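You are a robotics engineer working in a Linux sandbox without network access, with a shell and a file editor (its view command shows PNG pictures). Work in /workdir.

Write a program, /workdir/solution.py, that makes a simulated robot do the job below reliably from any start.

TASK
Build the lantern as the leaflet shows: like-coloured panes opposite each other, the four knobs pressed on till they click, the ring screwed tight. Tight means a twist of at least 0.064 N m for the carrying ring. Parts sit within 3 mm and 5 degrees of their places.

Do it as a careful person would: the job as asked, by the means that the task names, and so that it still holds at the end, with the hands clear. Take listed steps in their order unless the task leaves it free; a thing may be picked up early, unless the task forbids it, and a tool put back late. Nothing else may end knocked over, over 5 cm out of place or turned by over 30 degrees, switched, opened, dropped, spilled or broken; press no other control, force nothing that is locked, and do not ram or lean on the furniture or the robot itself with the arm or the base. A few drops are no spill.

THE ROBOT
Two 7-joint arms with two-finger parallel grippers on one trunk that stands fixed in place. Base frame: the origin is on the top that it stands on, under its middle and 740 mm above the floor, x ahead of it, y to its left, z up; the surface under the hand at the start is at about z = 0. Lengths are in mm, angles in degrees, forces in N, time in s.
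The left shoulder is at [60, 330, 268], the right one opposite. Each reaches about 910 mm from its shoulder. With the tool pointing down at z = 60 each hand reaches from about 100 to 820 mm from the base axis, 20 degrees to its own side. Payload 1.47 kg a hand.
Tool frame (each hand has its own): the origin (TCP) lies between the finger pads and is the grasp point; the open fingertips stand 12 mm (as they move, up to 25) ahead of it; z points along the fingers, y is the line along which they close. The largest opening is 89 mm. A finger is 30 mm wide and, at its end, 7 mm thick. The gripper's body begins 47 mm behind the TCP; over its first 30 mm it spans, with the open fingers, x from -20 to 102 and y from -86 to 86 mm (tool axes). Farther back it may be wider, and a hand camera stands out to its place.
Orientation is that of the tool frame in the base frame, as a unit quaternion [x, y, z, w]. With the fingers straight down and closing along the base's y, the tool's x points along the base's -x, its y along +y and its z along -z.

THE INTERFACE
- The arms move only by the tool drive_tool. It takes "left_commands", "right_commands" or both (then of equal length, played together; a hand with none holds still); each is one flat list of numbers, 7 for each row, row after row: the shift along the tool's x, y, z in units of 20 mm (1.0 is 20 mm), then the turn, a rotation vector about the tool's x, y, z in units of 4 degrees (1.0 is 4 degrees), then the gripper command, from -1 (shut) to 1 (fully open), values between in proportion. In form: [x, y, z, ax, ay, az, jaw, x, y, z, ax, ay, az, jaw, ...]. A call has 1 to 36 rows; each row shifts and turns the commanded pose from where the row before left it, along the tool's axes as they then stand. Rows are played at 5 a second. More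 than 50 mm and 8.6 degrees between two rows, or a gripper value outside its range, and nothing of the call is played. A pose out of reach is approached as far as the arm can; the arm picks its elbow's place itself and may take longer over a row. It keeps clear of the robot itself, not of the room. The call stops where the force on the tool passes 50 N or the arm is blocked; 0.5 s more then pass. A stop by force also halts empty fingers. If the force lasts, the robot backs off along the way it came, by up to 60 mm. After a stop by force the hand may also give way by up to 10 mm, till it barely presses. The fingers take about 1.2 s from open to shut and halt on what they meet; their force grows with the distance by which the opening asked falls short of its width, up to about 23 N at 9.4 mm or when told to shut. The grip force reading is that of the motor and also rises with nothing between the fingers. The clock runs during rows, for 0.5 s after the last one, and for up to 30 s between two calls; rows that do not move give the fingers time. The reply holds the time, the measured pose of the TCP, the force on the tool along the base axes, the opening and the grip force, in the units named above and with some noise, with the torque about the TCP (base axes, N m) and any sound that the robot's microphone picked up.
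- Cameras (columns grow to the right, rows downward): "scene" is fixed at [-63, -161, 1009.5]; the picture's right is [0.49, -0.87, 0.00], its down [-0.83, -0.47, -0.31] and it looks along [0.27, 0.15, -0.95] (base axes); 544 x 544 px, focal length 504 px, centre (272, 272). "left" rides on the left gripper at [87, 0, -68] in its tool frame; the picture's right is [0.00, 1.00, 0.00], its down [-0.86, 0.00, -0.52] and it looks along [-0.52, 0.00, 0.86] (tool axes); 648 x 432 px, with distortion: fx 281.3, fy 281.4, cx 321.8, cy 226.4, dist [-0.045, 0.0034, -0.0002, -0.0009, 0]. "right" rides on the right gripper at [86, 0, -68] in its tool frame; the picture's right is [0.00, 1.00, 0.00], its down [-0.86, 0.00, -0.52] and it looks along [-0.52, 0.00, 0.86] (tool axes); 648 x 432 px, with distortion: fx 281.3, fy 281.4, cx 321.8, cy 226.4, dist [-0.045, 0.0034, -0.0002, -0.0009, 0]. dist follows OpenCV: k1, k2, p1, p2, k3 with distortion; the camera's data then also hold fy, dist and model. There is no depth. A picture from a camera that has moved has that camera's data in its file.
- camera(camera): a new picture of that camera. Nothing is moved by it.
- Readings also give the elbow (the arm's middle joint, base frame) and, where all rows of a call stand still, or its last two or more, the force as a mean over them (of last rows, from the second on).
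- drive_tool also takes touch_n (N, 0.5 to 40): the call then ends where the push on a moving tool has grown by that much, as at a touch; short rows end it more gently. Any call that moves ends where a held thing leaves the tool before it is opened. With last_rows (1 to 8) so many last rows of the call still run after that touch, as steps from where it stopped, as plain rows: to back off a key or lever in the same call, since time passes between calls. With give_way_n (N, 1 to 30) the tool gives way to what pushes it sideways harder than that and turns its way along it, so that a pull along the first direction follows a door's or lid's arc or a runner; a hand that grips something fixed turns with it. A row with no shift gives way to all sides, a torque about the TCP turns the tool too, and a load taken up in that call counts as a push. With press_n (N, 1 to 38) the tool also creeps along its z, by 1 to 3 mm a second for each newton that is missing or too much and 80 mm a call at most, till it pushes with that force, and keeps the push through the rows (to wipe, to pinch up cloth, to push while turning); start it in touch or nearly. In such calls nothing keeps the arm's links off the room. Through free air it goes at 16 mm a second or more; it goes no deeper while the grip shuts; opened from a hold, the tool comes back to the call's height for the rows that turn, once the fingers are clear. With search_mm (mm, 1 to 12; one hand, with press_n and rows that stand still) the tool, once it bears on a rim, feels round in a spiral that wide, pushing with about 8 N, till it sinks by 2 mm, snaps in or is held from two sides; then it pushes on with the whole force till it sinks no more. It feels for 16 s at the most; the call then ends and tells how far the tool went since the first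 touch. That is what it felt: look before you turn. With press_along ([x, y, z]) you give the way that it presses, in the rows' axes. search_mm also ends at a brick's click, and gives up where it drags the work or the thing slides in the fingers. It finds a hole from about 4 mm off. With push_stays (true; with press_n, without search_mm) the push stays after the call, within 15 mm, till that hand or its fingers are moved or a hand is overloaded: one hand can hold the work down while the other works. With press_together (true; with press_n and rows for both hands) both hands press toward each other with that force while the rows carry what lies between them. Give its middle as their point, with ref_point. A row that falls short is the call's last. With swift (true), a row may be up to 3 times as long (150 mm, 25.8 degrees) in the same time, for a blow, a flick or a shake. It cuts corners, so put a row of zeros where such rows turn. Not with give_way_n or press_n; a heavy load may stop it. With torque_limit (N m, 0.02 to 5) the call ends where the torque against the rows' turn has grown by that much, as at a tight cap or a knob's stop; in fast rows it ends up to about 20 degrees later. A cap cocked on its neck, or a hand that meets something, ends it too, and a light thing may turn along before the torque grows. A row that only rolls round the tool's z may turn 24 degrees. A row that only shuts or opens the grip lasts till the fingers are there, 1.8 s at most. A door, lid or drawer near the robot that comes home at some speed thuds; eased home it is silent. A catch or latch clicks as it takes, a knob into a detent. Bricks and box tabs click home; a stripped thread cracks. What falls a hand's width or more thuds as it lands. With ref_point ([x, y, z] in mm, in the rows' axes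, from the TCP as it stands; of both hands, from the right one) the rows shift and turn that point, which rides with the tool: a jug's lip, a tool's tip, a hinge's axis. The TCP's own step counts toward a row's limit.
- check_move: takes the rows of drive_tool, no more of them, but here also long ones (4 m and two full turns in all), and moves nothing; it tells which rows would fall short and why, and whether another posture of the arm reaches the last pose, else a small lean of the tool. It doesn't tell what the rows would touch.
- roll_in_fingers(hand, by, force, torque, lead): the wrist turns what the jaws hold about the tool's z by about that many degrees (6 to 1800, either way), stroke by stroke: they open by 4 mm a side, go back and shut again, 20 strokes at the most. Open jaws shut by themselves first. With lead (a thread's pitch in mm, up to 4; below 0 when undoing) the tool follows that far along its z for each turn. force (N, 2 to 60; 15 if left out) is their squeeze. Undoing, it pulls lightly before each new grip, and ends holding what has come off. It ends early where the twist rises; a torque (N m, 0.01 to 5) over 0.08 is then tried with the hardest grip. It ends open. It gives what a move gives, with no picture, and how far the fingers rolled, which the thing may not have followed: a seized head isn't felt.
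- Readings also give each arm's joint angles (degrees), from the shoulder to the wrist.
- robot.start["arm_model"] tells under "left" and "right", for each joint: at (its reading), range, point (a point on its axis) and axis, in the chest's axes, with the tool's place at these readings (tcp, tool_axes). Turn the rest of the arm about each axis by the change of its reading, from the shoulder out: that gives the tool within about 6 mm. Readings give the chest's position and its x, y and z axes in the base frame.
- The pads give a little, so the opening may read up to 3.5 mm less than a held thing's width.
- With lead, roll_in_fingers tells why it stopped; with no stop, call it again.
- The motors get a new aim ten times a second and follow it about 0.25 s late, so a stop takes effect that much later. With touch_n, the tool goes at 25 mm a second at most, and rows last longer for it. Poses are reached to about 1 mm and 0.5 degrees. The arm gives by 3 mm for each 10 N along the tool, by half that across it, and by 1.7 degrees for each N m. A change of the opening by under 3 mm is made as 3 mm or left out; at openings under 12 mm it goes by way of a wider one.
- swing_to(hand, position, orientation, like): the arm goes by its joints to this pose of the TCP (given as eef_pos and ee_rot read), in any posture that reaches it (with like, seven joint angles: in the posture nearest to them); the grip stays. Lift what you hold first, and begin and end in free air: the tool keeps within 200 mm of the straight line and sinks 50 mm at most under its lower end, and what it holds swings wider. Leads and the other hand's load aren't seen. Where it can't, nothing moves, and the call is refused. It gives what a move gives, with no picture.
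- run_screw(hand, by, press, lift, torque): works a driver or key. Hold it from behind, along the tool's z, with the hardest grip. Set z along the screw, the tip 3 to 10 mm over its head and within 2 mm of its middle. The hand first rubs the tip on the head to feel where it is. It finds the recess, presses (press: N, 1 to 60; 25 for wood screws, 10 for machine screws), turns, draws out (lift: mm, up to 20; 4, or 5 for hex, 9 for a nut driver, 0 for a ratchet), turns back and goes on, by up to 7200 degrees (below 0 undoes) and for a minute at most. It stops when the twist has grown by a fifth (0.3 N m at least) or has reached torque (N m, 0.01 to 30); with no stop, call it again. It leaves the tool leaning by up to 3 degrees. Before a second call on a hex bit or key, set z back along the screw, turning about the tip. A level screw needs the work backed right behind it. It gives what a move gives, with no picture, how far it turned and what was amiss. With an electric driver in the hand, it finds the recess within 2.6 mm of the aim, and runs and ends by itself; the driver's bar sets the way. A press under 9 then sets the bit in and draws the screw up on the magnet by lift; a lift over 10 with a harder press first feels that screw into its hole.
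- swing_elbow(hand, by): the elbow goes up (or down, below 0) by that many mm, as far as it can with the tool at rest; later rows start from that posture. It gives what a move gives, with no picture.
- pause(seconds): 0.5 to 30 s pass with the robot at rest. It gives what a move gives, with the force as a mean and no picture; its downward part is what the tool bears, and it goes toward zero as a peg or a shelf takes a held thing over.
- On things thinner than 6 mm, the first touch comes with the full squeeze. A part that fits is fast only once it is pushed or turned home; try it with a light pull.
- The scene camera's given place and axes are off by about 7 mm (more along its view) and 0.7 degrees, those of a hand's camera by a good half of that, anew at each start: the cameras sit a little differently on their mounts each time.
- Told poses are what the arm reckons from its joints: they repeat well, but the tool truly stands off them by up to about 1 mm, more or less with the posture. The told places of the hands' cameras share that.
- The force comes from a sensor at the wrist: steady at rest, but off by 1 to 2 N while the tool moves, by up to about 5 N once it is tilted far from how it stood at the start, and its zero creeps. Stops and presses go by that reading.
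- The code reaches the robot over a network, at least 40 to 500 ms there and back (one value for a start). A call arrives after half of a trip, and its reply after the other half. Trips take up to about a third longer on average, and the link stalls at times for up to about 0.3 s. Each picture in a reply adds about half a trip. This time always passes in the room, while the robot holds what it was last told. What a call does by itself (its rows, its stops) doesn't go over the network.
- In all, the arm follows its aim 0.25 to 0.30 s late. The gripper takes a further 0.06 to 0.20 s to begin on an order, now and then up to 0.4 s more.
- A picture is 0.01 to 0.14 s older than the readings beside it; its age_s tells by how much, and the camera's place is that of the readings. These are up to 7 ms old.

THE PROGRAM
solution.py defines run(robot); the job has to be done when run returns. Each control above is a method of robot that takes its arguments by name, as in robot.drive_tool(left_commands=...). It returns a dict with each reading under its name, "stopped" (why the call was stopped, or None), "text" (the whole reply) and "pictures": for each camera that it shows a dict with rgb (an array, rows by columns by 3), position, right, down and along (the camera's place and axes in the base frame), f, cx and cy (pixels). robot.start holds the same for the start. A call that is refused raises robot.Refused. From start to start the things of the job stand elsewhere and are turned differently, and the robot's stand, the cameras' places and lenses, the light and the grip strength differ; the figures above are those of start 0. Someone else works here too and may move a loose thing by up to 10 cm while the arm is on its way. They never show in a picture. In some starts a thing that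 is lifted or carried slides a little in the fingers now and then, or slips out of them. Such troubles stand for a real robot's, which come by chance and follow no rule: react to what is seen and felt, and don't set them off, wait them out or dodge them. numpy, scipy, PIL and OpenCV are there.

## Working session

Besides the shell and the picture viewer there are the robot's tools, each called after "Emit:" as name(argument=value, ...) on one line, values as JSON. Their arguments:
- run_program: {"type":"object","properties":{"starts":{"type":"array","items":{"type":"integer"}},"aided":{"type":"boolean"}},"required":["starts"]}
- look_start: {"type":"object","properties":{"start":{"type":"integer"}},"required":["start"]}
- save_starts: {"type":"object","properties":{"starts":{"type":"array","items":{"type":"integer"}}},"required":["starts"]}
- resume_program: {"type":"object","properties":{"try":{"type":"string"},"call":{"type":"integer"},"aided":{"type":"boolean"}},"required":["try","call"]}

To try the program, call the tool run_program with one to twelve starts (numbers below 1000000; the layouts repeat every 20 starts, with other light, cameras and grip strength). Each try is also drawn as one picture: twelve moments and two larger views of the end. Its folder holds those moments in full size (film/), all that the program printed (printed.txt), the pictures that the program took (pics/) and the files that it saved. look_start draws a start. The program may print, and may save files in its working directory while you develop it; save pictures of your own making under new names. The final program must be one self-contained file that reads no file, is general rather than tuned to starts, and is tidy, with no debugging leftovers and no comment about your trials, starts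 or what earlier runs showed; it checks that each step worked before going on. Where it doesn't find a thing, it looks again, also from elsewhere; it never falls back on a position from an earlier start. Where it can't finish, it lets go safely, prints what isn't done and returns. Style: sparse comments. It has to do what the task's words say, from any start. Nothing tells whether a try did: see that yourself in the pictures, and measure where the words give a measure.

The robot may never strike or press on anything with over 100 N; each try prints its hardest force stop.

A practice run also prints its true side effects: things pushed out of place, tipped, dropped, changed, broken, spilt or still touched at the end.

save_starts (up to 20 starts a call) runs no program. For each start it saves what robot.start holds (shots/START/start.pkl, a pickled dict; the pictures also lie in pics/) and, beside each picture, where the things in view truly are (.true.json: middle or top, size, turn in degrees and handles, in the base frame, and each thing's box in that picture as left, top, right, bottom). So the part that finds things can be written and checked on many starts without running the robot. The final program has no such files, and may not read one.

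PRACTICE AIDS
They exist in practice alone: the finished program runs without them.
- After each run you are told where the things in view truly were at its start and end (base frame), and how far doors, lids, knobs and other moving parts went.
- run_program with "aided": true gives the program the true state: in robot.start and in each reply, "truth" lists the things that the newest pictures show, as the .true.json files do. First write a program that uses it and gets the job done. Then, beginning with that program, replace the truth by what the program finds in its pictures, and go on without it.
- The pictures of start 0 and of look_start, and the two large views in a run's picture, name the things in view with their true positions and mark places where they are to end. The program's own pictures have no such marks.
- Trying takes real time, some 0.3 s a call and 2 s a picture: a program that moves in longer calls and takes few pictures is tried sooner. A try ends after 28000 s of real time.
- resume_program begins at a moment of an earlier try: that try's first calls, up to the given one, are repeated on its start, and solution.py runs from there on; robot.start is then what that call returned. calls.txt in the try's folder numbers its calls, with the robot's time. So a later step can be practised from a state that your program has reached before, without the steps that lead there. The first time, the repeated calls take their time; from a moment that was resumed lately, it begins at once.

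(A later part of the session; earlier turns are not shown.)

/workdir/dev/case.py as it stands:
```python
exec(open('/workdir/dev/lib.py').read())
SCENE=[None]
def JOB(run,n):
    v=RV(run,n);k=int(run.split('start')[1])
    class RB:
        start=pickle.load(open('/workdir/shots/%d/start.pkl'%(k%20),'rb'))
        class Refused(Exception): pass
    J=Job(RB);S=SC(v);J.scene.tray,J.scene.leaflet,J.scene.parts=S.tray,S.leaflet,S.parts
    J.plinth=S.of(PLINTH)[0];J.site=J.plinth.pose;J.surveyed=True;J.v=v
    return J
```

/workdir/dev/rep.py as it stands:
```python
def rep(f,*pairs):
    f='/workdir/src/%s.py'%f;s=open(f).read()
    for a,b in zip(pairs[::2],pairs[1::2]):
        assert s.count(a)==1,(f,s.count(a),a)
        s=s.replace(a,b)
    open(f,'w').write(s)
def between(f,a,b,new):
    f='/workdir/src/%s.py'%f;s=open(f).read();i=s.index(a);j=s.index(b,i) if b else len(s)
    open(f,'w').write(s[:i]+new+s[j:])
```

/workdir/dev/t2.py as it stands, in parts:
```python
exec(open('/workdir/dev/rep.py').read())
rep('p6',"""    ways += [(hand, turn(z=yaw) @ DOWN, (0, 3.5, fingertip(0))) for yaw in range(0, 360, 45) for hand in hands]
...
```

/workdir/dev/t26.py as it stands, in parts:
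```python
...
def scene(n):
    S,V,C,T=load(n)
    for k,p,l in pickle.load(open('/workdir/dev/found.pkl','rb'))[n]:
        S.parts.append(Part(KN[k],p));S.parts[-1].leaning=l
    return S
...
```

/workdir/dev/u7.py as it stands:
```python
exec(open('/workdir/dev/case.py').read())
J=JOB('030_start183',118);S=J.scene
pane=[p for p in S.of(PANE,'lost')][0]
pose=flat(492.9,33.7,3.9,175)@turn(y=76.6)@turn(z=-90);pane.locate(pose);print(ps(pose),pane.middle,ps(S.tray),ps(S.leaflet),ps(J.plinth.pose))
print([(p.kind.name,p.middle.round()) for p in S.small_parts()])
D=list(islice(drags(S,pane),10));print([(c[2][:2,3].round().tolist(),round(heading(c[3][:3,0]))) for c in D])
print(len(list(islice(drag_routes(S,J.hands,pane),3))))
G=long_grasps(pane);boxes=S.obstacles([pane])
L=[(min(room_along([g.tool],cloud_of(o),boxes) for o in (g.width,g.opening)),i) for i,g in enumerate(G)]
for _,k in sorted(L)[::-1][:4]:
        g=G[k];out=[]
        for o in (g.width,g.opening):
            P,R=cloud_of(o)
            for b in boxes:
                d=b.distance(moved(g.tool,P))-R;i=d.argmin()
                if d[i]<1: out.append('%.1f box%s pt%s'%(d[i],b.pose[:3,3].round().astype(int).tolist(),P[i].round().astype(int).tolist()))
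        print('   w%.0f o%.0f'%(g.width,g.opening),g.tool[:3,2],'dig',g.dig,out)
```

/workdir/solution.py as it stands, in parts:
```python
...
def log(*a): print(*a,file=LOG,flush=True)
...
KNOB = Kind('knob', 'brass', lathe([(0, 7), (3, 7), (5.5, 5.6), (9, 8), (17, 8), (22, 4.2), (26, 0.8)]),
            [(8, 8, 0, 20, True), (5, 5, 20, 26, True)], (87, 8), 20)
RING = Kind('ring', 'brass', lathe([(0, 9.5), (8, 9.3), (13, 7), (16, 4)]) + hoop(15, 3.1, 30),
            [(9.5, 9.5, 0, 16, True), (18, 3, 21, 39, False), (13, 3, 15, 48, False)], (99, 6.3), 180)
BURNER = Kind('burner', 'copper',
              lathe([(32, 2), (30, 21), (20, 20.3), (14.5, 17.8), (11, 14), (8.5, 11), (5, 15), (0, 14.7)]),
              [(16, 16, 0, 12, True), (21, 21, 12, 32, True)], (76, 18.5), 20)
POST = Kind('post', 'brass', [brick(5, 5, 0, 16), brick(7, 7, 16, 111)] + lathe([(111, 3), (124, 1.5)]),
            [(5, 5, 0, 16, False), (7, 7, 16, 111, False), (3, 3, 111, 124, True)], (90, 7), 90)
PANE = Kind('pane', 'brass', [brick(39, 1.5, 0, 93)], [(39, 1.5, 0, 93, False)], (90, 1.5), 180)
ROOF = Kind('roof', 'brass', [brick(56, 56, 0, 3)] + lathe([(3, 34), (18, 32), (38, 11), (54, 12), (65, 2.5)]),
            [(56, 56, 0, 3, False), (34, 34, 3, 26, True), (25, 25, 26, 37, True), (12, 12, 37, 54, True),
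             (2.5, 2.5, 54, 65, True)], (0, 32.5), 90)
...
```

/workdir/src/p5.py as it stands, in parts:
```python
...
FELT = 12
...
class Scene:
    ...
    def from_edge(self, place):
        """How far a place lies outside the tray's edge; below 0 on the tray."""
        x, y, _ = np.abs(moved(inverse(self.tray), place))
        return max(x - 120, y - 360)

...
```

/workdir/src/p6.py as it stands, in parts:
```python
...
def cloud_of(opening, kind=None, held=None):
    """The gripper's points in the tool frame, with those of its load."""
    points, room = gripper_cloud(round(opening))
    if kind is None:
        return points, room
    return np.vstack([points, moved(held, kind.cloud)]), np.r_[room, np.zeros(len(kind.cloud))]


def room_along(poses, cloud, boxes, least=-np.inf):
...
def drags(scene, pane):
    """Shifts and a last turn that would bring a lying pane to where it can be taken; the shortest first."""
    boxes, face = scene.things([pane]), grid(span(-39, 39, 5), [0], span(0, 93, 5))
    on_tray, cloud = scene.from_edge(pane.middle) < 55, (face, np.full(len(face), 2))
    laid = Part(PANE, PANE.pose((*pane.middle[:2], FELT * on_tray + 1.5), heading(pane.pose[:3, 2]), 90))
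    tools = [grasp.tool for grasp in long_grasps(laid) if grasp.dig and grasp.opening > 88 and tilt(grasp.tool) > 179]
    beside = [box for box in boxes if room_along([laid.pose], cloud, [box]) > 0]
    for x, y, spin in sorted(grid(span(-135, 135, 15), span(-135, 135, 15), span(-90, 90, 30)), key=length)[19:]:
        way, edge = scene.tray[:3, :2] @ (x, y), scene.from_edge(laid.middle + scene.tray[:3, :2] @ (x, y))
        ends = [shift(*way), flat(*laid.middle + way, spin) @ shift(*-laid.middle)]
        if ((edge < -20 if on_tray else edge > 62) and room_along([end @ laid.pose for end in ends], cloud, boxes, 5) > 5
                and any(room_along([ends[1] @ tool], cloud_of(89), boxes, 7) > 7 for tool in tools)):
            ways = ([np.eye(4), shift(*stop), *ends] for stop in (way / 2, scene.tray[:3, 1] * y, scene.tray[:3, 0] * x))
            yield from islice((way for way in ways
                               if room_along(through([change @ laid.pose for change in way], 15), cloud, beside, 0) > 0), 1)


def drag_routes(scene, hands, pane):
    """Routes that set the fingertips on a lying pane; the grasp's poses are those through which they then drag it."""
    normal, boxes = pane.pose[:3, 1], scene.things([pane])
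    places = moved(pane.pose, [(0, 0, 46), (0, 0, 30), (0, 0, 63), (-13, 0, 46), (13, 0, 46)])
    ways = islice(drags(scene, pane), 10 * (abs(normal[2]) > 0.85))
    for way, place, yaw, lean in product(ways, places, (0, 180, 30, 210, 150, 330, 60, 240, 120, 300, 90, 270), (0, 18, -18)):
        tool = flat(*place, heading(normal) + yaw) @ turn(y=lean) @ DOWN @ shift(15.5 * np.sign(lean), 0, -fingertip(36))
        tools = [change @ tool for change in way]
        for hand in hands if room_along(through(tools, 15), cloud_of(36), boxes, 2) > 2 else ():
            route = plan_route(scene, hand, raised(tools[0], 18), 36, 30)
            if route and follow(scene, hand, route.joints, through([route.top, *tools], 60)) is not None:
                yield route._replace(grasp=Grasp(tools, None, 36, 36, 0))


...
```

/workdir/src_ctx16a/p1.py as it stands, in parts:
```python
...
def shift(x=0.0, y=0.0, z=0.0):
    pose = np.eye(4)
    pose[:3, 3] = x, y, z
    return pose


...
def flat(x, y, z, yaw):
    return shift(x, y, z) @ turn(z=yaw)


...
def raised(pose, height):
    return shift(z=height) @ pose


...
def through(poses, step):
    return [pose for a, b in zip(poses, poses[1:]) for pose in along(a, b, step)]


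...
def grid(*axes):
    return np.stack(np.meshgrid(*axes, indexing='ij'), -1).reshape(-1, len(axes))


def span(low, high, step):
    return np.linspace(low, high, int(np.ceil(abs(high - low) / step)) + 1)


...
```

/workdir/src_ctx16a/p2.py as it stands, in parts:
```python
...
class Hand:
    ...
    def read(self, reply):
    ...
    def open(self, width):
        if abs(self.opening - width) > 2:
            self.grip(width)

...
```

```bash
cd /workdir && cat > /tmp/a.py <<'EOF'
exec(open('/workdir/dev/rep.py').read())
between('p6','''    for x, y, spin in sorted(grid(span(-135''','''def drag_routes''','''    for x, y, spin in sorted(grid(span(-165, 165, 15), span(-165, 165, 15), span(-90, 90, 30)), key=length)[19:]:
        way = scene.tray[:3, :2] @ (x, y)
        edge, ends = scene.from_edge(laid.middle + way), [shift(*way), flat(*laid.middle + way, spin) @ shift(*-laid.middle)]
        landed = [raised(end, -FELT * (on_tray and edge > 0)) for end in ends]
        if ((on_tray and edge < -20 or edge > 62) and room_along([end @ laid.pose for end in landed], cloud, boxes, 5) > 5
                and any(room_along([landed[1] @ tool], cloud_of(89), boxes, 7) > 7 for tool in tools)):
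            ways = ([np.eye(4), shift(*stop), *ends] for stop in (way / 2, scene.tray[:3, 1] * y, scene.tray[:3, 0] * x))
            free = (way for way in ways if room_along(through([step @ laid.pose for step in way], 15), cloud, beside, 0) > 0)
            yield from islice(free, 1)


''')
EOF
python3 /tmp/a.py; time python3 dev/u7.py;  cat /tmp/b0.txt /tmp/b1.txt
```

```text
(492.9 33.7 3.9 | yaw 85.0 tilt 76.6 dir 175) [447.84  37.64  14.68] (331.5 96.1 0.0 | yaw 0.2 tilt 0.0 dir -102) (508.2 172.3 0.0 | yaw 5.5 tilt 0.0 dir 132) (334.2 55.6 12.0 | yaw 0.9 tilt 0.0 dir 0)
[('knob', array([ 306., -237.,   20.])), ('knob', array([170., 100.,   8.])), ('knob', array([250., 219.,  20.])), ('knob', array([ 407., -250.,   20.])), ('ring', array([410., 180.,  18.]))]
[([-120.0, 165.0], 0), ([-120.0, 165.0], -30)]
0
   w78 o84 [-0.23  0.02 -0.97] dig 2.7 ['-3.1 box[378, 13, 98] pt[105, -20, -53]', '-3.1 box[378, 13, 98] pt[105, -20, -53]']
   w78 o89 [-0.23  0.02 -0.97] dig 2.7 ['-3.1 box[378, 13, 98] pt[105, -20, -53]', '-3.1 box[378, 13, 98] pt[105, -20, -53]']
   w78 o84 [-0.47  0.04 -0.88] dig 0.0 ['-0.3 box[332, 96, -4] pt[-5, -39, 16]', '-3.6 box[378, 13, 98] pt[105, -20, -53]', '0.5 box[332, 96, -4] pt[-9, -49, 14]', '-3.6 box[378, 13, 98] pt[105, -20, -53]']
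   w78 o89 [-0.47  0.04 -0.88] dig 0.0 ['-0.3 box[332, 96, -4] pt[-5, -39, 16]', '-3.6 box[378, 13, 98] pt[105, -20, -53]', '-3.6 box[378, 13, 98] pt[105, -20, -53]']
181 50 pane err 3 m 0.60 [374.0, -62.0, 62.0] 5 21s
181 65 pane err 4 m 0.55 [284.0, 185.0, 96.0] 3 22s
183 60 pane err 1 m 0.72 [333.0, 15.0, 85.0] 45 9s
183 119 pane err 0 m 0.80 [448.0, 38.0, 15.0] 103 21s
181 55 pane err 1 m 0.79 [317.0, 28.0, 26.0] 73 16s
183 52 pane err 1 m 0.83 [219.0, 67.0, 14.0] 90 18s
183 72 pane err 2 m 0.56 [388.0, 45.0, 97.0] 2 20s
183 124 pane err 0 m 0.85 [448.0, 38.0, 15.0] 103 13s
real	0m22.144s
user	0m14.380s
sys	0m0.083s
```

```bash
cd /workdir && cat dev/e_recover.py dev/mk.sh dev/lq.sh dev/lp.sh; python3 dev/final.py /tmp/final.py; sleep 200; cat /tmp/b0.txt /tmp/b1.txt
```

```text
class Trial(Job):
    def drop(self, hand):
        log('DROP', hand.part.kind.name, ps(hand.pose @ hand.held))
        self.left[hand.part.kind] -= 1
        hand.grip(hand.opening + 7)
        hand.grip(0)

    def wants(self, part, chance):
        return self.left.get(part.kind, 0) > 0 and self.rng.random() < chance

    def pick(self, part, routes, bound_for=None):
        Job.pick(self, part, routes, bound_for)
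        hand = self.loaded()
        if bound_for and self.wants(part, 0.45):
            if self.rng.random() < 0.4:
                hand.go(between(hand.aim, hand.way_out[0], self.rng.uniform(0, 0.5)))
            else:
                self.leave(hand)
                hand.go(shift(*(self.plinth.pose - hand.aim)[:2, 3] * self.rng.uniform(0.05, 0.9), 0) @ hand.aim)
                hand.way_out = []
            self.drop(hand)

    def lower(self, hand, goal, fit):
        if self.wants(hand.part, 0.4):
            hand.go(shift(*self.rng.uniform(-18, 18, 2), self.rng.uniform(0, 25)) @ hand.aim)
            self.drop(hand)
        Job.lower(self, hand, goal, fit)

    def next_step(self):
        self.count = self.count + 1 if self.progress() == self.seen[0] and self.left == self.seen[1] else 0
        self.seen = self.progress(), dict(self.left)
        if self.count > 22:
            raise Failed('experiment cut')
        return Job.next_step(self)

def run(robot):
    job = Trial(robot)
    job.rng = np.random.default_rng(int(abs(robot.start['pictures']['scene']['position'][0]) * 1000))
    job.left, job.count, job.seen = {PANE: 5}, 0, (0, 0)
    job.seats = job.seats[:9]
    try:
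        job.build()
    except Failed as error:
        print(f'Not done: {job.undone()} ({error}).')
    job.finish()
#!/bin/bash
# dev/mk.sh [experiment]  -> solution.py with the dev lines
cd /workdir; cat src/p1.py dev/dbg.py $(ls src/p[2-9].py) $1 > solution.py; python3 -m py_compile solution.py
# dev/lq.sh RUN : the steps only
grep -E '^STEP|^FAILED|^DROP|^  found|verify|leant|pressed' runs/$1/log.txt | sed -E 's/^STEP //; s/ \| yaw [-0-9.]+//; s/ dir [-0-9]+//; s/^FAILED the /!! /; s/^ +verify \[.*\] tilt [0-9.]+ matched/v/; s/ matched / /; s/^ +//' | cut -c1-90 | tr '\n' ';' | sed -E 's/fetch (post|pane) @[0-9]+;mount (post|pane) @[0-9]+;v ([0-9.]+);/[\1 \3]/g'; echo
#!/bin/bash
# compact log from the first drop on
awk '/^DROP|slipped/{f=1} f' /workdir/runs/$1/log.txt | grep -E "^STEP|^DROP|^FAILED|^  drag|^  push|^  (loose|racked|fitted) (pane|post).*TRUE|Error" | grep -v "STEP search\|STEP separate" | sed -E 's/^STEP //; s/ @[0-9]+//; s/ +/ /g; s/\| yaw.*//; s/ at / /; s/ dir [-0-9]+//; s/ yaw [-0-9.]+$//; s/^FAILED (the )?/!!/; s/ pane//g; s/TRUE d//; s/(\.[0-9])//g' | cut -c1-70 | tr '\n' ';'; echo
2682 lines; >120: 64 >130: 2 >140: 0 comments 30
181 50 pane err 3 m 0.60 [374.0, -62.0, 62.0] 5 21s
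181 65 pane err 4 m 0.55 [284.0, 185.0, 96.0] 3 22s
183 60 pane err 1 m 0.72 [333.0, 15.0, 85.0] 45 9s
183 119 pane err 0 m 0.80 [448.0, 38.0, 15.0] 103 21s
183 129 pane err 0 m 0.80 [448.0, 38.0, 15.0] 103 22s
185 122 pane err 2 m 0.72 [321.0, -87.0, 54.0] 26 14s
188 52 pane err 1 m 0.69 [323.0, -244.0, 67.0] 37 16s
188 149 pane err 1 m 0.71 [167.0, 32.0, 14.0] 90 15s
190 59 pane err 1 m 0.79 [338.0, -58.0, 34.0] 90 16s
190 73 pane err 3 m 0.63 [371.0, -169.0, 63.0] 0 15s
192 43 post err 3 m 0.44 [246.0, 172.0, 43.0] 64 5s
195 56 pane err 1 m 0.83 [310.0, -123.0, 43.0] 78 13s
197 48 pane err 0 m 0.59 [328.0, -187.0, 67.0] 37 19s
181 55 pane err 1 m 0.79 [317.0, 28.0, 26.0] 73 16s
183 52 pane err 1 m 0.83 [219.0, 67.0, 14.0] 90 18s
183 72 pane err 2 m 0.56 [388.0, 45.0, 97.0] 2 20s
183 124 pane err 0 m 0.85 [448.0, 38.0, 15.0] 103 13s
185 56 pane err 1 m 0.58 [321.0, -86.0, 54.0] 26 22s
185 117 pane err 1 m 0.73 [321.0, -87.0, 54.0] 26 14s
185 127 pane err 1 m 0.61 [321.0, -87.0, 54.0] 26 19s
188 62 pane err 2 m 0.59 [223.0, -43.0, 97.0] 0 23s
188 155 pane err 0 m 0.70 [251.0, -41.0, 149.0] 76 19s
190 64 pane err 0 m 0.81 [361.0, -113.0, 36.0] 93 16s
190 100 pane err 1 m 0.64 [371.0, -231.0, 70.0] 17 25s
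192 57 pane err 1 m 0.66 [370.0, -128.0, 69.0] 12 10s
195 68 pane err 7 m 0.29 [283.0, -36.0, 145.0] 90 17s
```

```bash
cd /workdir && python3 - <<'EOF'
s=open('dev/e_recover.py').read()
s=s.replace("job.left, job.count, job.seen = {PANE: 5}, 0, (0, 0)\n    job.seats = job.seats[:9]\n","odd = job.rng.integers(2)\n    job.left, job.count, job.seen = {BURNER: odd, POST: 1 - odd, PANE: odd, ROOF: 1 - odd, KNOB: 3, RING: 2}, 0, (0, 0)\n    log('LEFT', odd)\n")
open('dev/e_recover2.py','w').write(s)
EOF
bash dev/mk.sh dev/e_recover2.py; tail -15 solution.py
```

```text
        if self.count > 22:
            raise Failed('experiment cut')
        return Job.next_step(self)

def run(robot):
    job = Trial(robot)
    job.rng = np.random.default_rng(int(abs(robot.start['pictures']['scene']['position'][0]) * 1000))
    odd = job.rng.integers(2)
    job.left, job.count, job.seen = {BURNER: odd, POST: 1 - odd, PANE: odd, ROOF: 1 - odd, KNOB: 3, RING: 2}, 0, (0, 0)
    log('LEFT', odd)
    try:
        job.build()
    except Failed as error:
        print(f'Not done: {job.undone()} ({error}).')
    job.finish()
```

Emit:
run_program(starts=[180,182,184,186,187,189,193,196], aided=true)

```text
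start 180: the program ran to its end; ended at 2119 s after 1414 calls; force stops 0; side effects: none; picture: runs/031_start180/film.png
truly, at the start (base frame, mm): lantern plinth middle [205.0, 35.0, 34.0], turned -179.0 degrees; copper oil burner middle [431.0, 267.0, 19.0], turned -70.0 degrees; grooved post middle [351.0, 416.0, 78.0], turned -90.0 degrees; red jali pane middle [321.0, -67.0, 63.0], turned 0.0 degrees; grooved post middle [351.0, 366.0, 78.0], turned -90.0 degrees; green jali pane middle [321.0, -167.0, 63.0], turned 0.0 degrees; grooved post middle [351.0, 316.0, 78.0], turned -90.0 degrees; red jali pane middle [321.0, -117.0, 63.0], turned 0.0 degrees; grooved post middle [351.0, 266.0, 78.0], turned -90.0 degrees; green jali pane middle [321.0, -217.0, 63.0], turned 0.0 degrees; domed lantern roof middle [231.0, 346.0, 53.0], turned -90.0 degrees; acorn knob middle [411.0, -235.0, 10.0], turned -8.0 degrees; acorn knob middle [143.0, -276.0, 8.0], turned -167.0 degrees; acorn knob middle [238.0, -132.0, 20.0], turned -138.0 degrees; acorn knob middle [345.0, -284.0, 8.0], turned 120.0 degrees; carrying ring middle [327.0, 167.0, 18.0], turned -89.0 degrees
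truly, at the end (base frame, mm): lantern plinth middle [292.0, 56.0, 34.0], turned -179.0 degrees; grooved post middle [336.0, 12.0, 96.0], turned -89.0 degrees; red jali pane middle [247.0, 56.0, 96.0], turned 90.0 degrees; grooved post middle [248.0, 12.0, 96.0], turned -89.0 degrees; red jali pane middle [335.0, 56.0, 97.0], turned 91.0 degrees; grooved post middle [335.0, 101.0, 96.0], turned -89.0 degrees; green jali pane middle [293.0, 12.0, 97.0], turned 0.0 degrees; domed lantern roof middle [280.0, 69.0, 185.0], turned -92.0 degrees; acorn knob middle [414.0, -235.0, 9.0], turned -13.0 degrees; acorn knob middle [143.0, -276.0, 8.0], turned -167.0 degrees; acorn knob middle [315.0, 35.0, 161.0], turned -5.0 degrees; acorn knob middle [345.0, -284.0, 8.0], turned 120.0 degrees; carrying ring middle [270.0, 199.0, 18.0], turned 89.0 degrees
Not done: knob, ring (experiment cut).

start 182: the program ran to its end; ended at 1407 s after 933 calls; force stops 0; side effects: none; picture: runs/031_start182/film.png
truly, at the start (base frame, mm): lantern plinth middle [189.0, 138.0, 34.0], turned -116.0 degrees; copper oil burner middle [350.0, 30.0, 28.0], turned -147.0 degrees; grooved post middle [347.0, 369.0, 78.0], turned -89.0 degrees; red jali pane middle [323.0, -114.0, 63.0], turned 1.0 degrees; grooved post middle [347.0, 319.0, 78.0], turned -89.0 degrees; green jali pane middle [324.0, -214.0, 63.0], turned 1.0 degrees; grooved post middle [348.0, 269.0, 78.0], turned -89.0 degrees; red jali pane middle [323.0, -164.0, 63.0], turned 1.0 degrees; grooved post middle [348.0, 219.0, 78.0], turned -89.0 degrees; green jali pane middle [324.0, -264.0, 63.0], turned 1.0 degrees; domed lantern roof middle [227.0, 298.0, 53.0], turned -89.0 degrees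; acorn knob middle [223.0, -235.0, 20.0], turned -145.0 degrees; acorn knob middle [251.0, -87.0, 20.0], turned -116.0 degrees; acorn knob middle [169.0, -44.0, 20.0], turned 179.0 degrees; acorn knob middle [267.0, -327.0, 8.0], turned -103.0 degrees; carrying ring middle [408.0, 128.0, 13.0], turned -121.0 degrees
truly, at the end (base frame, mm): lantern plinth middle [260.0, 118.0, 34.0], turned -89.0 degrees; grooved post middle [304.0, 75.0, 96.0], turned -179.0 degrees; red jali pane middle [261.0, 74.0, 97.0], turned 1.0 degrees; grooved post middle [218.0, 74.0, 96.0], turned -179.0 degrees; green jali pane middle [218.0, 117.0, 97.0], turned 91.0 degrees; grooved post middle [303.0, 164.0, 96.0], turned 91.0 degrees; green jali pane middle [304.0, 118.0, 97.0], turned 91.0 degrees; domed lantern roof middle [259.0, 129.0, 185.0], turned -89.0 degrees; acorn knob middle [223.0, -235.0, 20.0], turned -145.0 degrees; acorn knob middle [251.0, -87.0, 20.0], turned -116.0 degrees; acorn knob middle [169.0, -43.0, 20.0], turned 179.0 degrees; acorn knob middle [267.0, -327.0, 8.0], turned -103.0 degrees; carrying ring middle [429.0, 209.0, 6.0], turned -59.0 degrees
Not done: roof, knob, ring (no roof can be taken).

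start 184: the program ran to its end; ended at 2209 s after 1139 calls; force stops 0; side effects: none; picture: runs/031_start184/film.png
truly, at the start (base frame, mm): lantern plinth middle [232.0, 163.0, 34.0], turned 37.0 degrees; copper oil burner middle [349.0, 24.0, 28.0], turned 111.0 degrees; grooved post middle [395.0, 415.0, 78.0], turned -88.0 degrees; red jali pane middle [380.0, -69.0, 63.0], turned 2.0 degrees; grooved post middle [397.0, 365.0, 78.0], turned -88.0 degrees; green jali pane middle [383.0, -169.0, 63.0], turned 2.0 degrees; grooved post middle [398.0, 315.0, 78.0], turned -88.0 degrees; red jali pane middle [382.0, -119.0, 63.0], turned 2.0 degrees; grooved post middle [400.0, 265.0, 78.0], turned -88.0 degrees; green jali pane middle [385.0, -219.0, 63.0], turned 2.0 degrees; domed lantern roof middle [278.0, 341.0, 53.0], turned -88.0 degrees; acorn knob middle [207.0, -156.0, 8.0], turned -100.0 degrees; acorn knob middle [200.0, 3.0, 8.0], turned -158.0 degrees; acorn knob middle [458.0, -239.0, 20.0], turned 180.0 degrees; acorn knob middle [274.0, -247.0, 20.0], turned 145.0 degrees; carrying ring middle [452.0, 267.0, 15.0], turned 37.0 degrees
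truly, at the end (base frame, mm): lantern plinth middle [293.0, 151.0, 34.0], turned 2.0 degrees; red jali pane middle [250.0, 150.0, 97.0], turned -89.0 degrees; grooved post middle [248.0, 193.0, 96.0], turned -87.0 degrees; grooved post middle [251.0, 107.0, 96.0], turned -88.0 degrees; red jali pane middle [336.0, 152.0, 97.0], turned 91.0 degrees; grooved post middle [337.0, 110.0, 96.0], turned -88.0 degrees; green jali pane middle [294.0, 108.0, 97.0], turned 1.0 degrees; domed lantern roof middle [293.0, 151.0, 178.0], turned -89.0 degrees; acorn knob middle [337.0, 110.0, 161.0], turned 178.0 degrees; acorn knob middle [251.0, 107.0, 161.0], turned -16.0 degrees; acorn knob middle [248.0, 193.0, 161.0], turned 66.0 degrees; acorn knob middle [334.0, 196.0, 161.0], turned 170.0 degrees; carrying ring middle [293.0, 151.0, 224.0], turned -132.0 degrees

start 186: the program ran to its end; ended at 1641 s after 1282 calls; force stops 0; side effects: none; picture: runs/031_start186/film.png
truly, at the start (base frame, mm): lantern plinth middle [266.0, 114.0, 34.0], turned 28.0 degrees; copper oil burner middle [435.0, 11.0, 28.0], turned -167.0 degrees; grooved post middle [401.0, 416.0, 78.0], turned -90.0 degrees; red jali pane middle [371.0, -71.0, 63.0], turned 0.0 degrees; grooved post middle [401.0, 366.0, 78.0], turned -90.0 degrees; green jali pane middle [371.0, -171.0, 63.0], turned 0.0 degrees; grooved post middle [401.0, 316.0, 78.0], turned -90.0 degrees; red jali pane middle [371.0, -121.0, 63.0], turned 0.0 degrees; grooved post middle [401.0, 266.0, 78.0], turned -90.0 degrees; green jali pane middle [371.0, -221.0, 63.0], turned 0.0 degrees; domed lantern roof middle [281.0, 346.0, 53.0], turned -90.0 degrees; acorn knob middle [227.0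, -166.0, 20.0], turned -31.0 degrees; acorn knob middle [307.0, -106.0, 20.0], turned -59.0 degrees; acorn knob middle [303.0, -174.0, 20.0], turned -23.0 degrees; acorn knob middle [283.0, -19.0, 20.0], turned 35.0 degrees; carrying ring middle [466.0, 294.0, 6.0], turned 12.0 degrees
truly, at the end (base frame, mm): lantern plinth middle [291.0, 126.0, 34.0], turned 1.0 degrees; grooved post middle [334.0, 169.0, 96.0], turned -89.0 degrees; red jali pane middle [249.0, 125.0, 97.0], turned 91.0 degrees; grooved post middle [248.0, 168.0, 96.0], turned -89.0 degrees; grooved post middle [249.0, 82.0, 96.0], turned -89.0 degrees; red jali pane middle [335.0, 126.0, 97.0], turned 91.0 degrees; grooved post middle [335.0, 83.0, 96.0], turned -89.0 degrees; green jali pane middle [292.0, 82.0, 97.0], turned 1.0 degrees; domed lantern roof middle [291.0, 126.0, 178.0], turned -89.0 degrees; acorn knob middle [321.0, 91.0, 161.0], turned -109.0 degrees; acorn knob middle [335.0, 83.0, 161.0], turned -56.0 degrees; acorn knob middle [334.0, 169.0, 161.0], turned 34.0 degrees; acorn knob middle [249.0, 82.0, 161.0], turned 104.0 degrees; carrying ring middle [466.0, 294.0, 6.0], turned 12.0 degrees
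Not done: knob, ring (no knob can be taken).

start 187: the program ran to its end; ended at 984 s after 566 calls; force stops 0; side effects: none; picture: runs/031_start187/film.png
truly, at the start (base frame, mm): lantern plinth middle [241.0, 86.0, 34.0], turned 36.0 degrees; copper oil burner middle [488.0, 229.0, 19.0], turned 50.0 degrees; grooved post middle [415.0, 405.0, 78.0], turned -91.0 degrees; red jali pane middle [373.0, -77.0, 63.0], turned -1.0 degrees; grooved post middle [414.0, 355.0, 78.0], turned -91.0 degrees; green jali pane middle [371.0, -177.0, 63.0], turned -1.0 degrees; grooved post middle [413.0, 305.0, 78.0], turned -91.0 degrees; red jali pane middle [372.0, -127.0, 63.0], turned -1.0 degrees; grooved post middle [411.0, 255.0, 78.0], turned -91.0 degrees; green jali pane middle [370.0, -227.0, 63.0], turned -1.0 degrees; domed lantern roof middle [293.0, 338.0, 53.0], turned -91.0 degrees; acorn knob middle [268.0, -127.0, 20.0], turned -157.0 degrees; acorn knob middle [408.0, -265.0, 20.0], turned -141.0 degrees; acorn knob middle [193.0, -186.0, 8.0], turned 111.0 degrees; acorn knob middle [476.0, -226.0, 8.0], turned -12.0 degrees; carrying ring middle [400.0, 188.0, 18.0], turned 17.0 degrees
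truly, at the end (base frame, mm): lantern plinth middle [296.0, 40.0, 34.0], turned -1.0 degrees; copper oil burner middle [296.0, 41.0, 66.0], turned 42.0 degrees; grooved post middle [253.0, 84.0, 96.0], turned 179.0 degrees; red jali pane middle [295.0, -24.0, 65.0], turned 177.0 degrees; grooved post middle [251.0, -2.0, 96.0], turned 179.0 degrees; green jali pane middle [370.0, -177.0, 63.0], turned -1.0 degrees; grooved post middle [340.0, 82.0, 96.0], turned -91.0 degrees; red jali pane middle [252.0, 41.0, 97.0], turned -92.0 degrees; grooved post middle [340.0, -3.0, 97.0], turned -91.0 degrees; green jali pane middle [297.0, 83.0, 97.0], turned -1.0 degrees; domed lantern roof middle [293.0, 339.0, 53.0], turned -91.0 degrees; acorn knob middle [268.0, -127.0, 20.0], turned -156.0 degrees; acorn knob middle [408.0, -265.0, 20.0], turned -141.0 degrees; acorn knob middle [193.0, -186.0, 8.0], turned 111.0 degrees; acorn knob middle [476.0, -226.0, 8.0], turned -12.0 degrees; carrying ring middle [400.0, 188.0, 18.0], turned 17.0 degrees
Not done: pane, roof, knob, ring (the pane does not go into its seat).

start 189: the program ran to its end; ended at 916 s after 749 calls; force stops 0; side effects: none; picture: runs/031_start189/film.png
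truly, at the start (base frame, mm): lantern plinth middle [238.0, 41.0, 34.0], turned -88.0 degrees; copper oil burner middle [391.0, -67.0, 28.0], turned -38.0 degrees; grooved post middle [338.0, 364.0, 78.0], turned -88.0 degrees; red jali pane middle [323.0, -120.0, 63.0], turned 2.0 degrees; grooved post middle [340.0, 314.0, 78.0], turned -88.0 degrees; green jali pane middle [326.0, -220.0, 63.0], turned 2.0 degrees; grooved post middle [341.0, 264.0, 78.0], turned -88.0 degrees; red jali pane middle [325.0, -170.0, 63.0], turned 2.0 degrees; grooved post middle [343.0, 214.0, 78.0], turned -88.0 degrees; green jali pane middle [328.0, -270.0, 63.0], turned 2.0 degrees; domed lantern roof middle [220.0, 290.0, 53.0], turned -88.0 degrees; acorn knob middle [219.0, 137.0, 20.0], turned 124.0 degrees; acorn knob middle [189.0, -70.0, 20.0], turned 173.0 degrees; acorn knob middle [257.0, -111.0, 20.0], turned 168.0 degrees; acorn knob middle [154.0, -241.0, 9.0], turned -171.0 degrees; carrying ring middle [364.0, 68.0, 18.0], turned 56.0 degrees
truly, at the end (base frame, mm): lantern plinth middle [258.0, 42.0, 34.0], turned -88.0 degrees; copper oil burner middle [288.0, 21.0, 66.0], turned -43.0 degrees; grooved post middle [338.0, 364.0, 78.0], turned -88.0 degrees; red jali pane middle [323.0, -120.0, 63.0], turned 2.0 degrees; grooved post middle [340.0, 314.0, 78.0], turned -88.0 degrees; green jali pane middle [326.0, -220.0, 63.0], turned 2.0 degrees; grooved post middle [341.0, 264.0, 78.0], turned -88.0 degrees; red jali pane middle [325.0, -170.0, 63.0], turned 2.0 degrees; grooved post middle [343.0, 214.0, 78.0], turned -88.0 degrees; green jali pane middle [328.0, -270.0, 63.0], turned 2.0 degrees; domed lantern roof middle [221.0, 290.0, 53.0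], turned -88.0 degrees; acorn knob middle [250.0, 161.0, 20.0], turned -13.0 degrees; acorn knob middle [184.0, -121.0, 20.0], turned -171.0 degrees; acorn knob middle [469.0, -241.0, 8.0], turned -123.0 degrees; acorn knob middle [154.0, -240.0, 9.0], turned 180.0 degrees; carrying ring middle [190.0, 159.0, 18.0], turned 135.0 degrees
Not done: burner, post, pane, roof, knob, ring (no burner can be taken).

start 193: the program ran to its end; ended at 1672 s after 1205 calls; force stops 0; side effects: none; picture: runs/031_start193/film.png
truly, at the start (base frame, mm): lantern plinth middle [241.0, 97.0, 34.0], turned 98.0 degrees; copper oil burner middle [442.0, 147.0, 28.0], turned 90.0 degrees; grooved post middle [401.0, 316.0, 78.0], turned -90.0 degrees; red jali pane middle [371.0, -167.0, 63.0], turned 0.0 degrees; grooved post middle [401.0, 266.0, 78.0], turned -90.0 degrees; green jali pane middle [371.0, -267.0, 63.0], turned 0.0 degrees; grooved post middle [401.0, 216.0, 78.0], turned -90.0 degrees; red jali pane middle [371.0, -217.0, 63.0], turned 0.0 degrees; grooved post middle [401.0, 166.0, 78.0], turned -90.0 degrees; green jali pane middle [371.0, -317.0, 63.0], turned 0.0 degrees; domed lantern roof middle [281.0, 246.0, 53.0], turned -90.0 degrees; acorn knob middle [295.0, -190.0, 20.0], turned 77.0 degrees; acorn knob middle [447.0, -241.0, 20.0], turned -138.0 degrees; acorn knob middle [315.0, -140.0, 20.0], turned 168.0 degrees; acorn knob middle [272.0, -59.0, 20.0], turned 157.0 degrees; carrying ring middle [448.0, 11.0, 18.0], turned 173.0 degrees
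truly, at the end (base frame, mm): lantern plinth middle [291.0, 67.0, 34.0], turned 90.0 degrees; grooved post middle [248.0, 110.0, 96.0], turned 180.0 degrees; red jali pane middle [248.0, 66.0, 97.0], turned 90.0 degrees; grooved post middle [248.0, 23.0, 96.0], turned 179.0 degrees; grooved post middle [334.0, 24.0, 96.0], turned -90.0 degrees; green jali pane middle [292.0, 23.0, 97.0], turned 0.0 degrees; domed lantern roof middle [291.0, 67.0, 178.0], turned -89.0 degrees; acorn knob middle [334.0, 109.0, 161.0], turned 57.0 degrees; acorn knob middle [248.0, 110.0, 161.0], turned 48.0 degrees; acorn knob middle [248.0, 23.0, 161.0], turned -100.0 degrees; acorn knob middle [334.0, 23.0, 161.0], turned -32.0 degrees; carrying ring middle [316.0, 51.0, 170.0], turned 44.0 degrees
Not done: ring (no ring can be taken).

start 196: the program ran to its end; ended at 2616 s after 1674 calls; force stops 0; side effects: none; picture: runs/031_start196/film.png
truly, at the start (base frame, mm): lantern plinth middle [153.0, 186.0, 31.0], turned 102.0 degrees; copper oil burner middle [282.0, 244.0, 28.0], turned 118.0 degrees; grooved post middle [356.0, 413.0, 78.0], turned -88.0 degrees; red jali pane middle [343.0, -71.0, 63.0], turned 2.0 degrees; grooved post middle [358.0, 363.0, 78.0], turned -88.0 degrees; green jali pane middle [347.0, -171.0, 63.0], turned 2.0 degrees; grooved post middle [359.0, 313.0, 78.0], turned -88.0 degrees; red jali pane middle [345.0, -121.0, 63.0], turned 2.0 degrees; grooved post middle [361.0, 263.0, 78.0], turned -88.0 degrees; green jali pane middle [349.0, -221.0, 63.0], turned 2.0 degrees; domed lantern roof middle [238.0, 338.0, 53.0], turned -88.0 degrees; acorn knob middle [226.0, -298.0, 8.0], turned -39.0 degrees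; acorn knob middle [164.0, -240.0, 8.0], turned 25.0 degrees; acorn knob middle [163.0, 41.0, 8.0], turned -129.0 degrees; acorn knob middle [168.0, -51.0, 8.0], turned 130.0 degrees; carrying ring middle [338.0, 59.0, 18.0], turned 146.0 degrees
truly, at the end (base frame, mm): lantern plinth middle [307.0, 51.0, 34.0], turned 92.0 degrees; red jali pane middle [265.0, 50.0, 97.0], turned 92.0 degrees; grooved post middle [263.0, 92.0, 96.0], turned -89.0 degrees; grooved post middle [266.0, 6.0, 96.0], turned -88.0 degrees; domed lantern roof middle [307.0, 50.0, 178.0], turned -88.0 degrees; acorn knob middle [48.0, 257.0, 8.0], turned -29.0 degrees; acorn knob middle [349.0, 95.0, 161.0], turned 141.0 degrees; acorn knob middle [266.0, 6.0, 161.0], turned -98.0 degrees; acorn knob middle [352.0, 9.0, 161.0], turned 156.0 degrees; carrying ring middle [369.0, -320.0, 6.0], turned 90.0 degrees
Not done: knob, ring (no knob can be taken).
```

```bash
cd /workdir; cat > dev/lr.sh <<'EOF'
#!/bin/bash
# compact log from the first drop on
awk '/^DROP|slipped/{f=1} f' /workdir/runs/$1/log.txt | grep -E "^STEP|^DROP|^FAILED|^  drag|^  push|Error" | grep -v "STEP separate" | sed -E 's/^STEP //; s/ @[0-9]+//; s/ +/ /g; s/\| yaw.*//; s/ at / /; s/^FAILED (the )?/!!/; s/(\.[0-9])//g' | cut -c1-60 | tr '\n' ';' | sed -E 's/(fetch (post|pane);mount (post|pane);)+/[..]/g; s/fetch /f /g; s/mount /m /g; s/search /s /g'; echo
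EOF
for k in 180 182 184 186 187 189 193 196; do echo "== $k"; bash dev/lr.sh 031_start$k; done
```

```text
== 180
DROP post (310 172 179 ;!!post slipped ;s post;[..]tidy pane;[..]!!pane slipped ;s pane;f pane;hand_over right pane;hand_over left pane;m pane;tidy roof;f roof;m roof;DROP roof (293 59 279 ;f knob;put_down right;!!knob slipped ;s knob;f knob;f knob;DROP knob (483 -142 116 ;!!knob slipped ;s knob;f knob;f knob;DROP knob (428 -85 257 ;!!knob slipped ;s knob;f knob;f knob;DROP knob (455 -180 257 ;!!knob slipped ;s knob;f knob;f knob;m knob;!!knob does not go into its seat ;m knob;!!knob does not go into its seat ;put_down left;f knob;f knob;m knob;!!knob does not go into its seat ;m knob;!!knob does not go into its seat ;put_down left;f knob;f knob;m knob;!!knob does not go into its seat ;m knob;!!knob does not go into its seat ;put_down left;f knob;f knob;m knob;!!knob does not go into its seat ;m knob;click knob;!!knob is not on its pin ;s knob;f knob;
== 182
DROP post (290 158 104 ;!!post slipped ;s post;f post;hand_over left post;m post;[..]tidy pane;[..]tidy roof;f roof;DROP roof (260 132 196 ;!!roof slipped ;s roof;f roof;!!no roof can be taken ;f roof;!!no roof can be taken ;f roof;!!no roof can be taken ;f roof;!!no roof can be taken ;f roof;!!no roof can be taken ;f roof;!!no roof can be taken ;f roof;!!no roof can be taken ;f roof;!!no roof can be taken ;f roof;!!no roof can be taken ;f roof;!!no roof can be taken ;f roof;!!no roof can be taken ;f roof;!!no roof can be taken ;
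== 184
!!pane slipped ;s pane;f pane;DROP pane (318 82 199 ;!!pane slipped ;s pane;f pane;hand_over right pane;hand_over left pane;m pane;[..]!!pane is not in its seat ;s pane;[..]tidy roof;f roof;m roof;f knob;f knob;DROP knob (289 -12 257 ;!!knob slipped ;s knob;f knob;f knob;DROP knob (279 -51 90 ;!!knob slipped ;s knob;f knob;!!knob is no longer where it was ;s knob;f knob;f knob;DROP knob (229 -52 257 ;!!knob slipped ;s knob;f knob;f knob;m knob;click knob;f knob;f knob;!!knob slipped ;s knob;f knob;put_down left;f knob;f knob;m knob;f knob;f knob;m knob;click knob;f knob;put_down left;f knob;f knob;m knob;click knob;f ring;put_down left;f ring;f ring;m ring;screw ring;
== 186
DROP pane (371 -67 75 ;!!pane slipped ;s pane;[..]tidy roof;f roof;m roof;f knob;f knob;DROP knob (320 11 159 ;!!knob slipped ;s knob;f knob;f knob;DROP knob (258 -56 258 ;!!knob slipped ;s knob;f knob;f knob;m knob;DROP knob (323 88 189 ;click knob;!!knob is not on its pin ;s knob;f knob;f knob;m knob;click knob;f knob;put_down left;f knob;f knob;!!knob slipped ;s knob;f knob;f knob;m knob;click knob;f knob;put_down left;f knob;f knob;m knob;click knob;f knob;!!no knob can be taken ;f knob;!!no knob can be taken ;f knob;!!no knob can be taken ;f knob;!!no knob can be taken ;f knob;!!no knob can be taken ;f knob;!!no knob can be taken ;f knob;!!no knob can be taken ;f knob;!!no knob can be taken ;f knob;!!no knob can be taken ;f knob;!!no knob can be taken ;f knob;!!no knob can be taken ;f knob;!!no knob can be taken ;f knob;!!no knob can be taken ;
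== 187
DROP pane (253 57 198 ;!!pane slipped ;s pane;[..]!!pane does not go into its seat ;m pane;!!pane does not go into its seat ;m pane;!!pane does not go into its seat ;m pane;!!pane does not go into its seat ;m pane;!!pane does not go into its seat ;m pane;!!pane does not go into its seat ;m pane;!!pane does not go into its seat ;m pane;!!pane does not go into its seat ;m pane;!!pane does not go into its seat ;m pane;!!pane does not go into its seat ;m pane;!!pane does not go into its seat ;m pane;!!pane does not go into its seat ;m pane;!!pane does not go into its seat ;
== 189
DROP burner (288 18 180 ;!!burner slipped ;s burner;f burner;!!no burner can be taken ;f burner;!!no burner can be taken ;f burner;!!no burner can be taken ;f burner;!!no burner can be taken ;f burner;!!no burner can be taken ;f burner;!!no burner can be taken ;f burner;!!no burner can be taken ;f burner;!!no burner can be taken ;f burner;!!no burner can be taken ;f burner;!!no burner can be taken ;f burner;!!no burner can be taken ;f burner;!!no burner can be taken ;
== 193
DROP post (401 165 101 ;!!post slipped ;s post;[..]tidy pane;[..]tidy roof;f roof;m roof;f knob;f knob;m knob;click knob;f knob;f knob;m knob;click knob;f knob;put_down left;f knob;f knob;m knob;click knob;f knob;put_down left;f knob;f knob;m knob;click knob;f ring;f ring;m ring;DROP ring (307 60 258 ;screw ring;!!ring is not on its thread ;s ring;!!no hand can get there ;f ring;!!no ring can be taken ;f ring;put_down left;f ring;f ring;DROP ring (311 32 258 ;!!ring slipped ;s ring;f ring;!!no ring can be taken ;f ring;!!no ring can be taken ;f ring;!!no ring can be taken ;f ring;!!no ring can be taken ;f ring;!!no ring can be taken ;f ring;!!no ring can be taken ;f ring;!!no ring can be taken ;f ring;!!no ring can be taken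 ;f ring;!!no ring can be taken ;
== 196
!!burner slipped ;s burner;f burner;f burner;m burner;[..]tidy pane;f pane;DROP pane (342 -71 106 ;!!pane slipped ;s pane;[..]tidy roof;f roof;m roof;f knob;f knob;m knob;DROP knob (350 -6 195 ;click knob;!!knob is not on its pin ;s knob;f knob;f knob;m knob;click knob;f knob;put_down left;f knob;f knob;m knob;DROP knob (360 92 187 ;click knob;!!knob is not on its pin ;s knob;f knob;put_down right;f knob;f knob;m knob;click knob;f knob;put_down left;f knob;f knob;DROP knob (269 101 259 ;!!knob slipped ;s knob;f knob;f knob;!!no knob can be taken ;f knob;!!no knob can be taken ;f knob;!!knob is no longer where it was ;s knob;f knob;f knob;!!knob is no longer where it was ;s knob;f knob;f knob;!!knob is no longer where it was ;s knob;f knob;!!knob is no longer where it was ;s knob;f knob;put_down right;f knob;put_down right;f knob;f knob;m knob;click knob;f knob;!!no knob can be taken ;f knob;!!no knob can be taken ;f knob;!!no knob can be taken ;f knob;!!no knob can be taken ;f knob;!!no knob can be taken ;f knob;!!no knob can be taken ;f knob;!!no knob can be taken ;f knob;!!no knob can be taken ;f knob;!!no knob can be taken ;f knob;!!no knob can be taken ;f knob;!!no knob can be taken ;f knob;!!no knob can be taken ;f knob;!!no knob can be taken ;
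```

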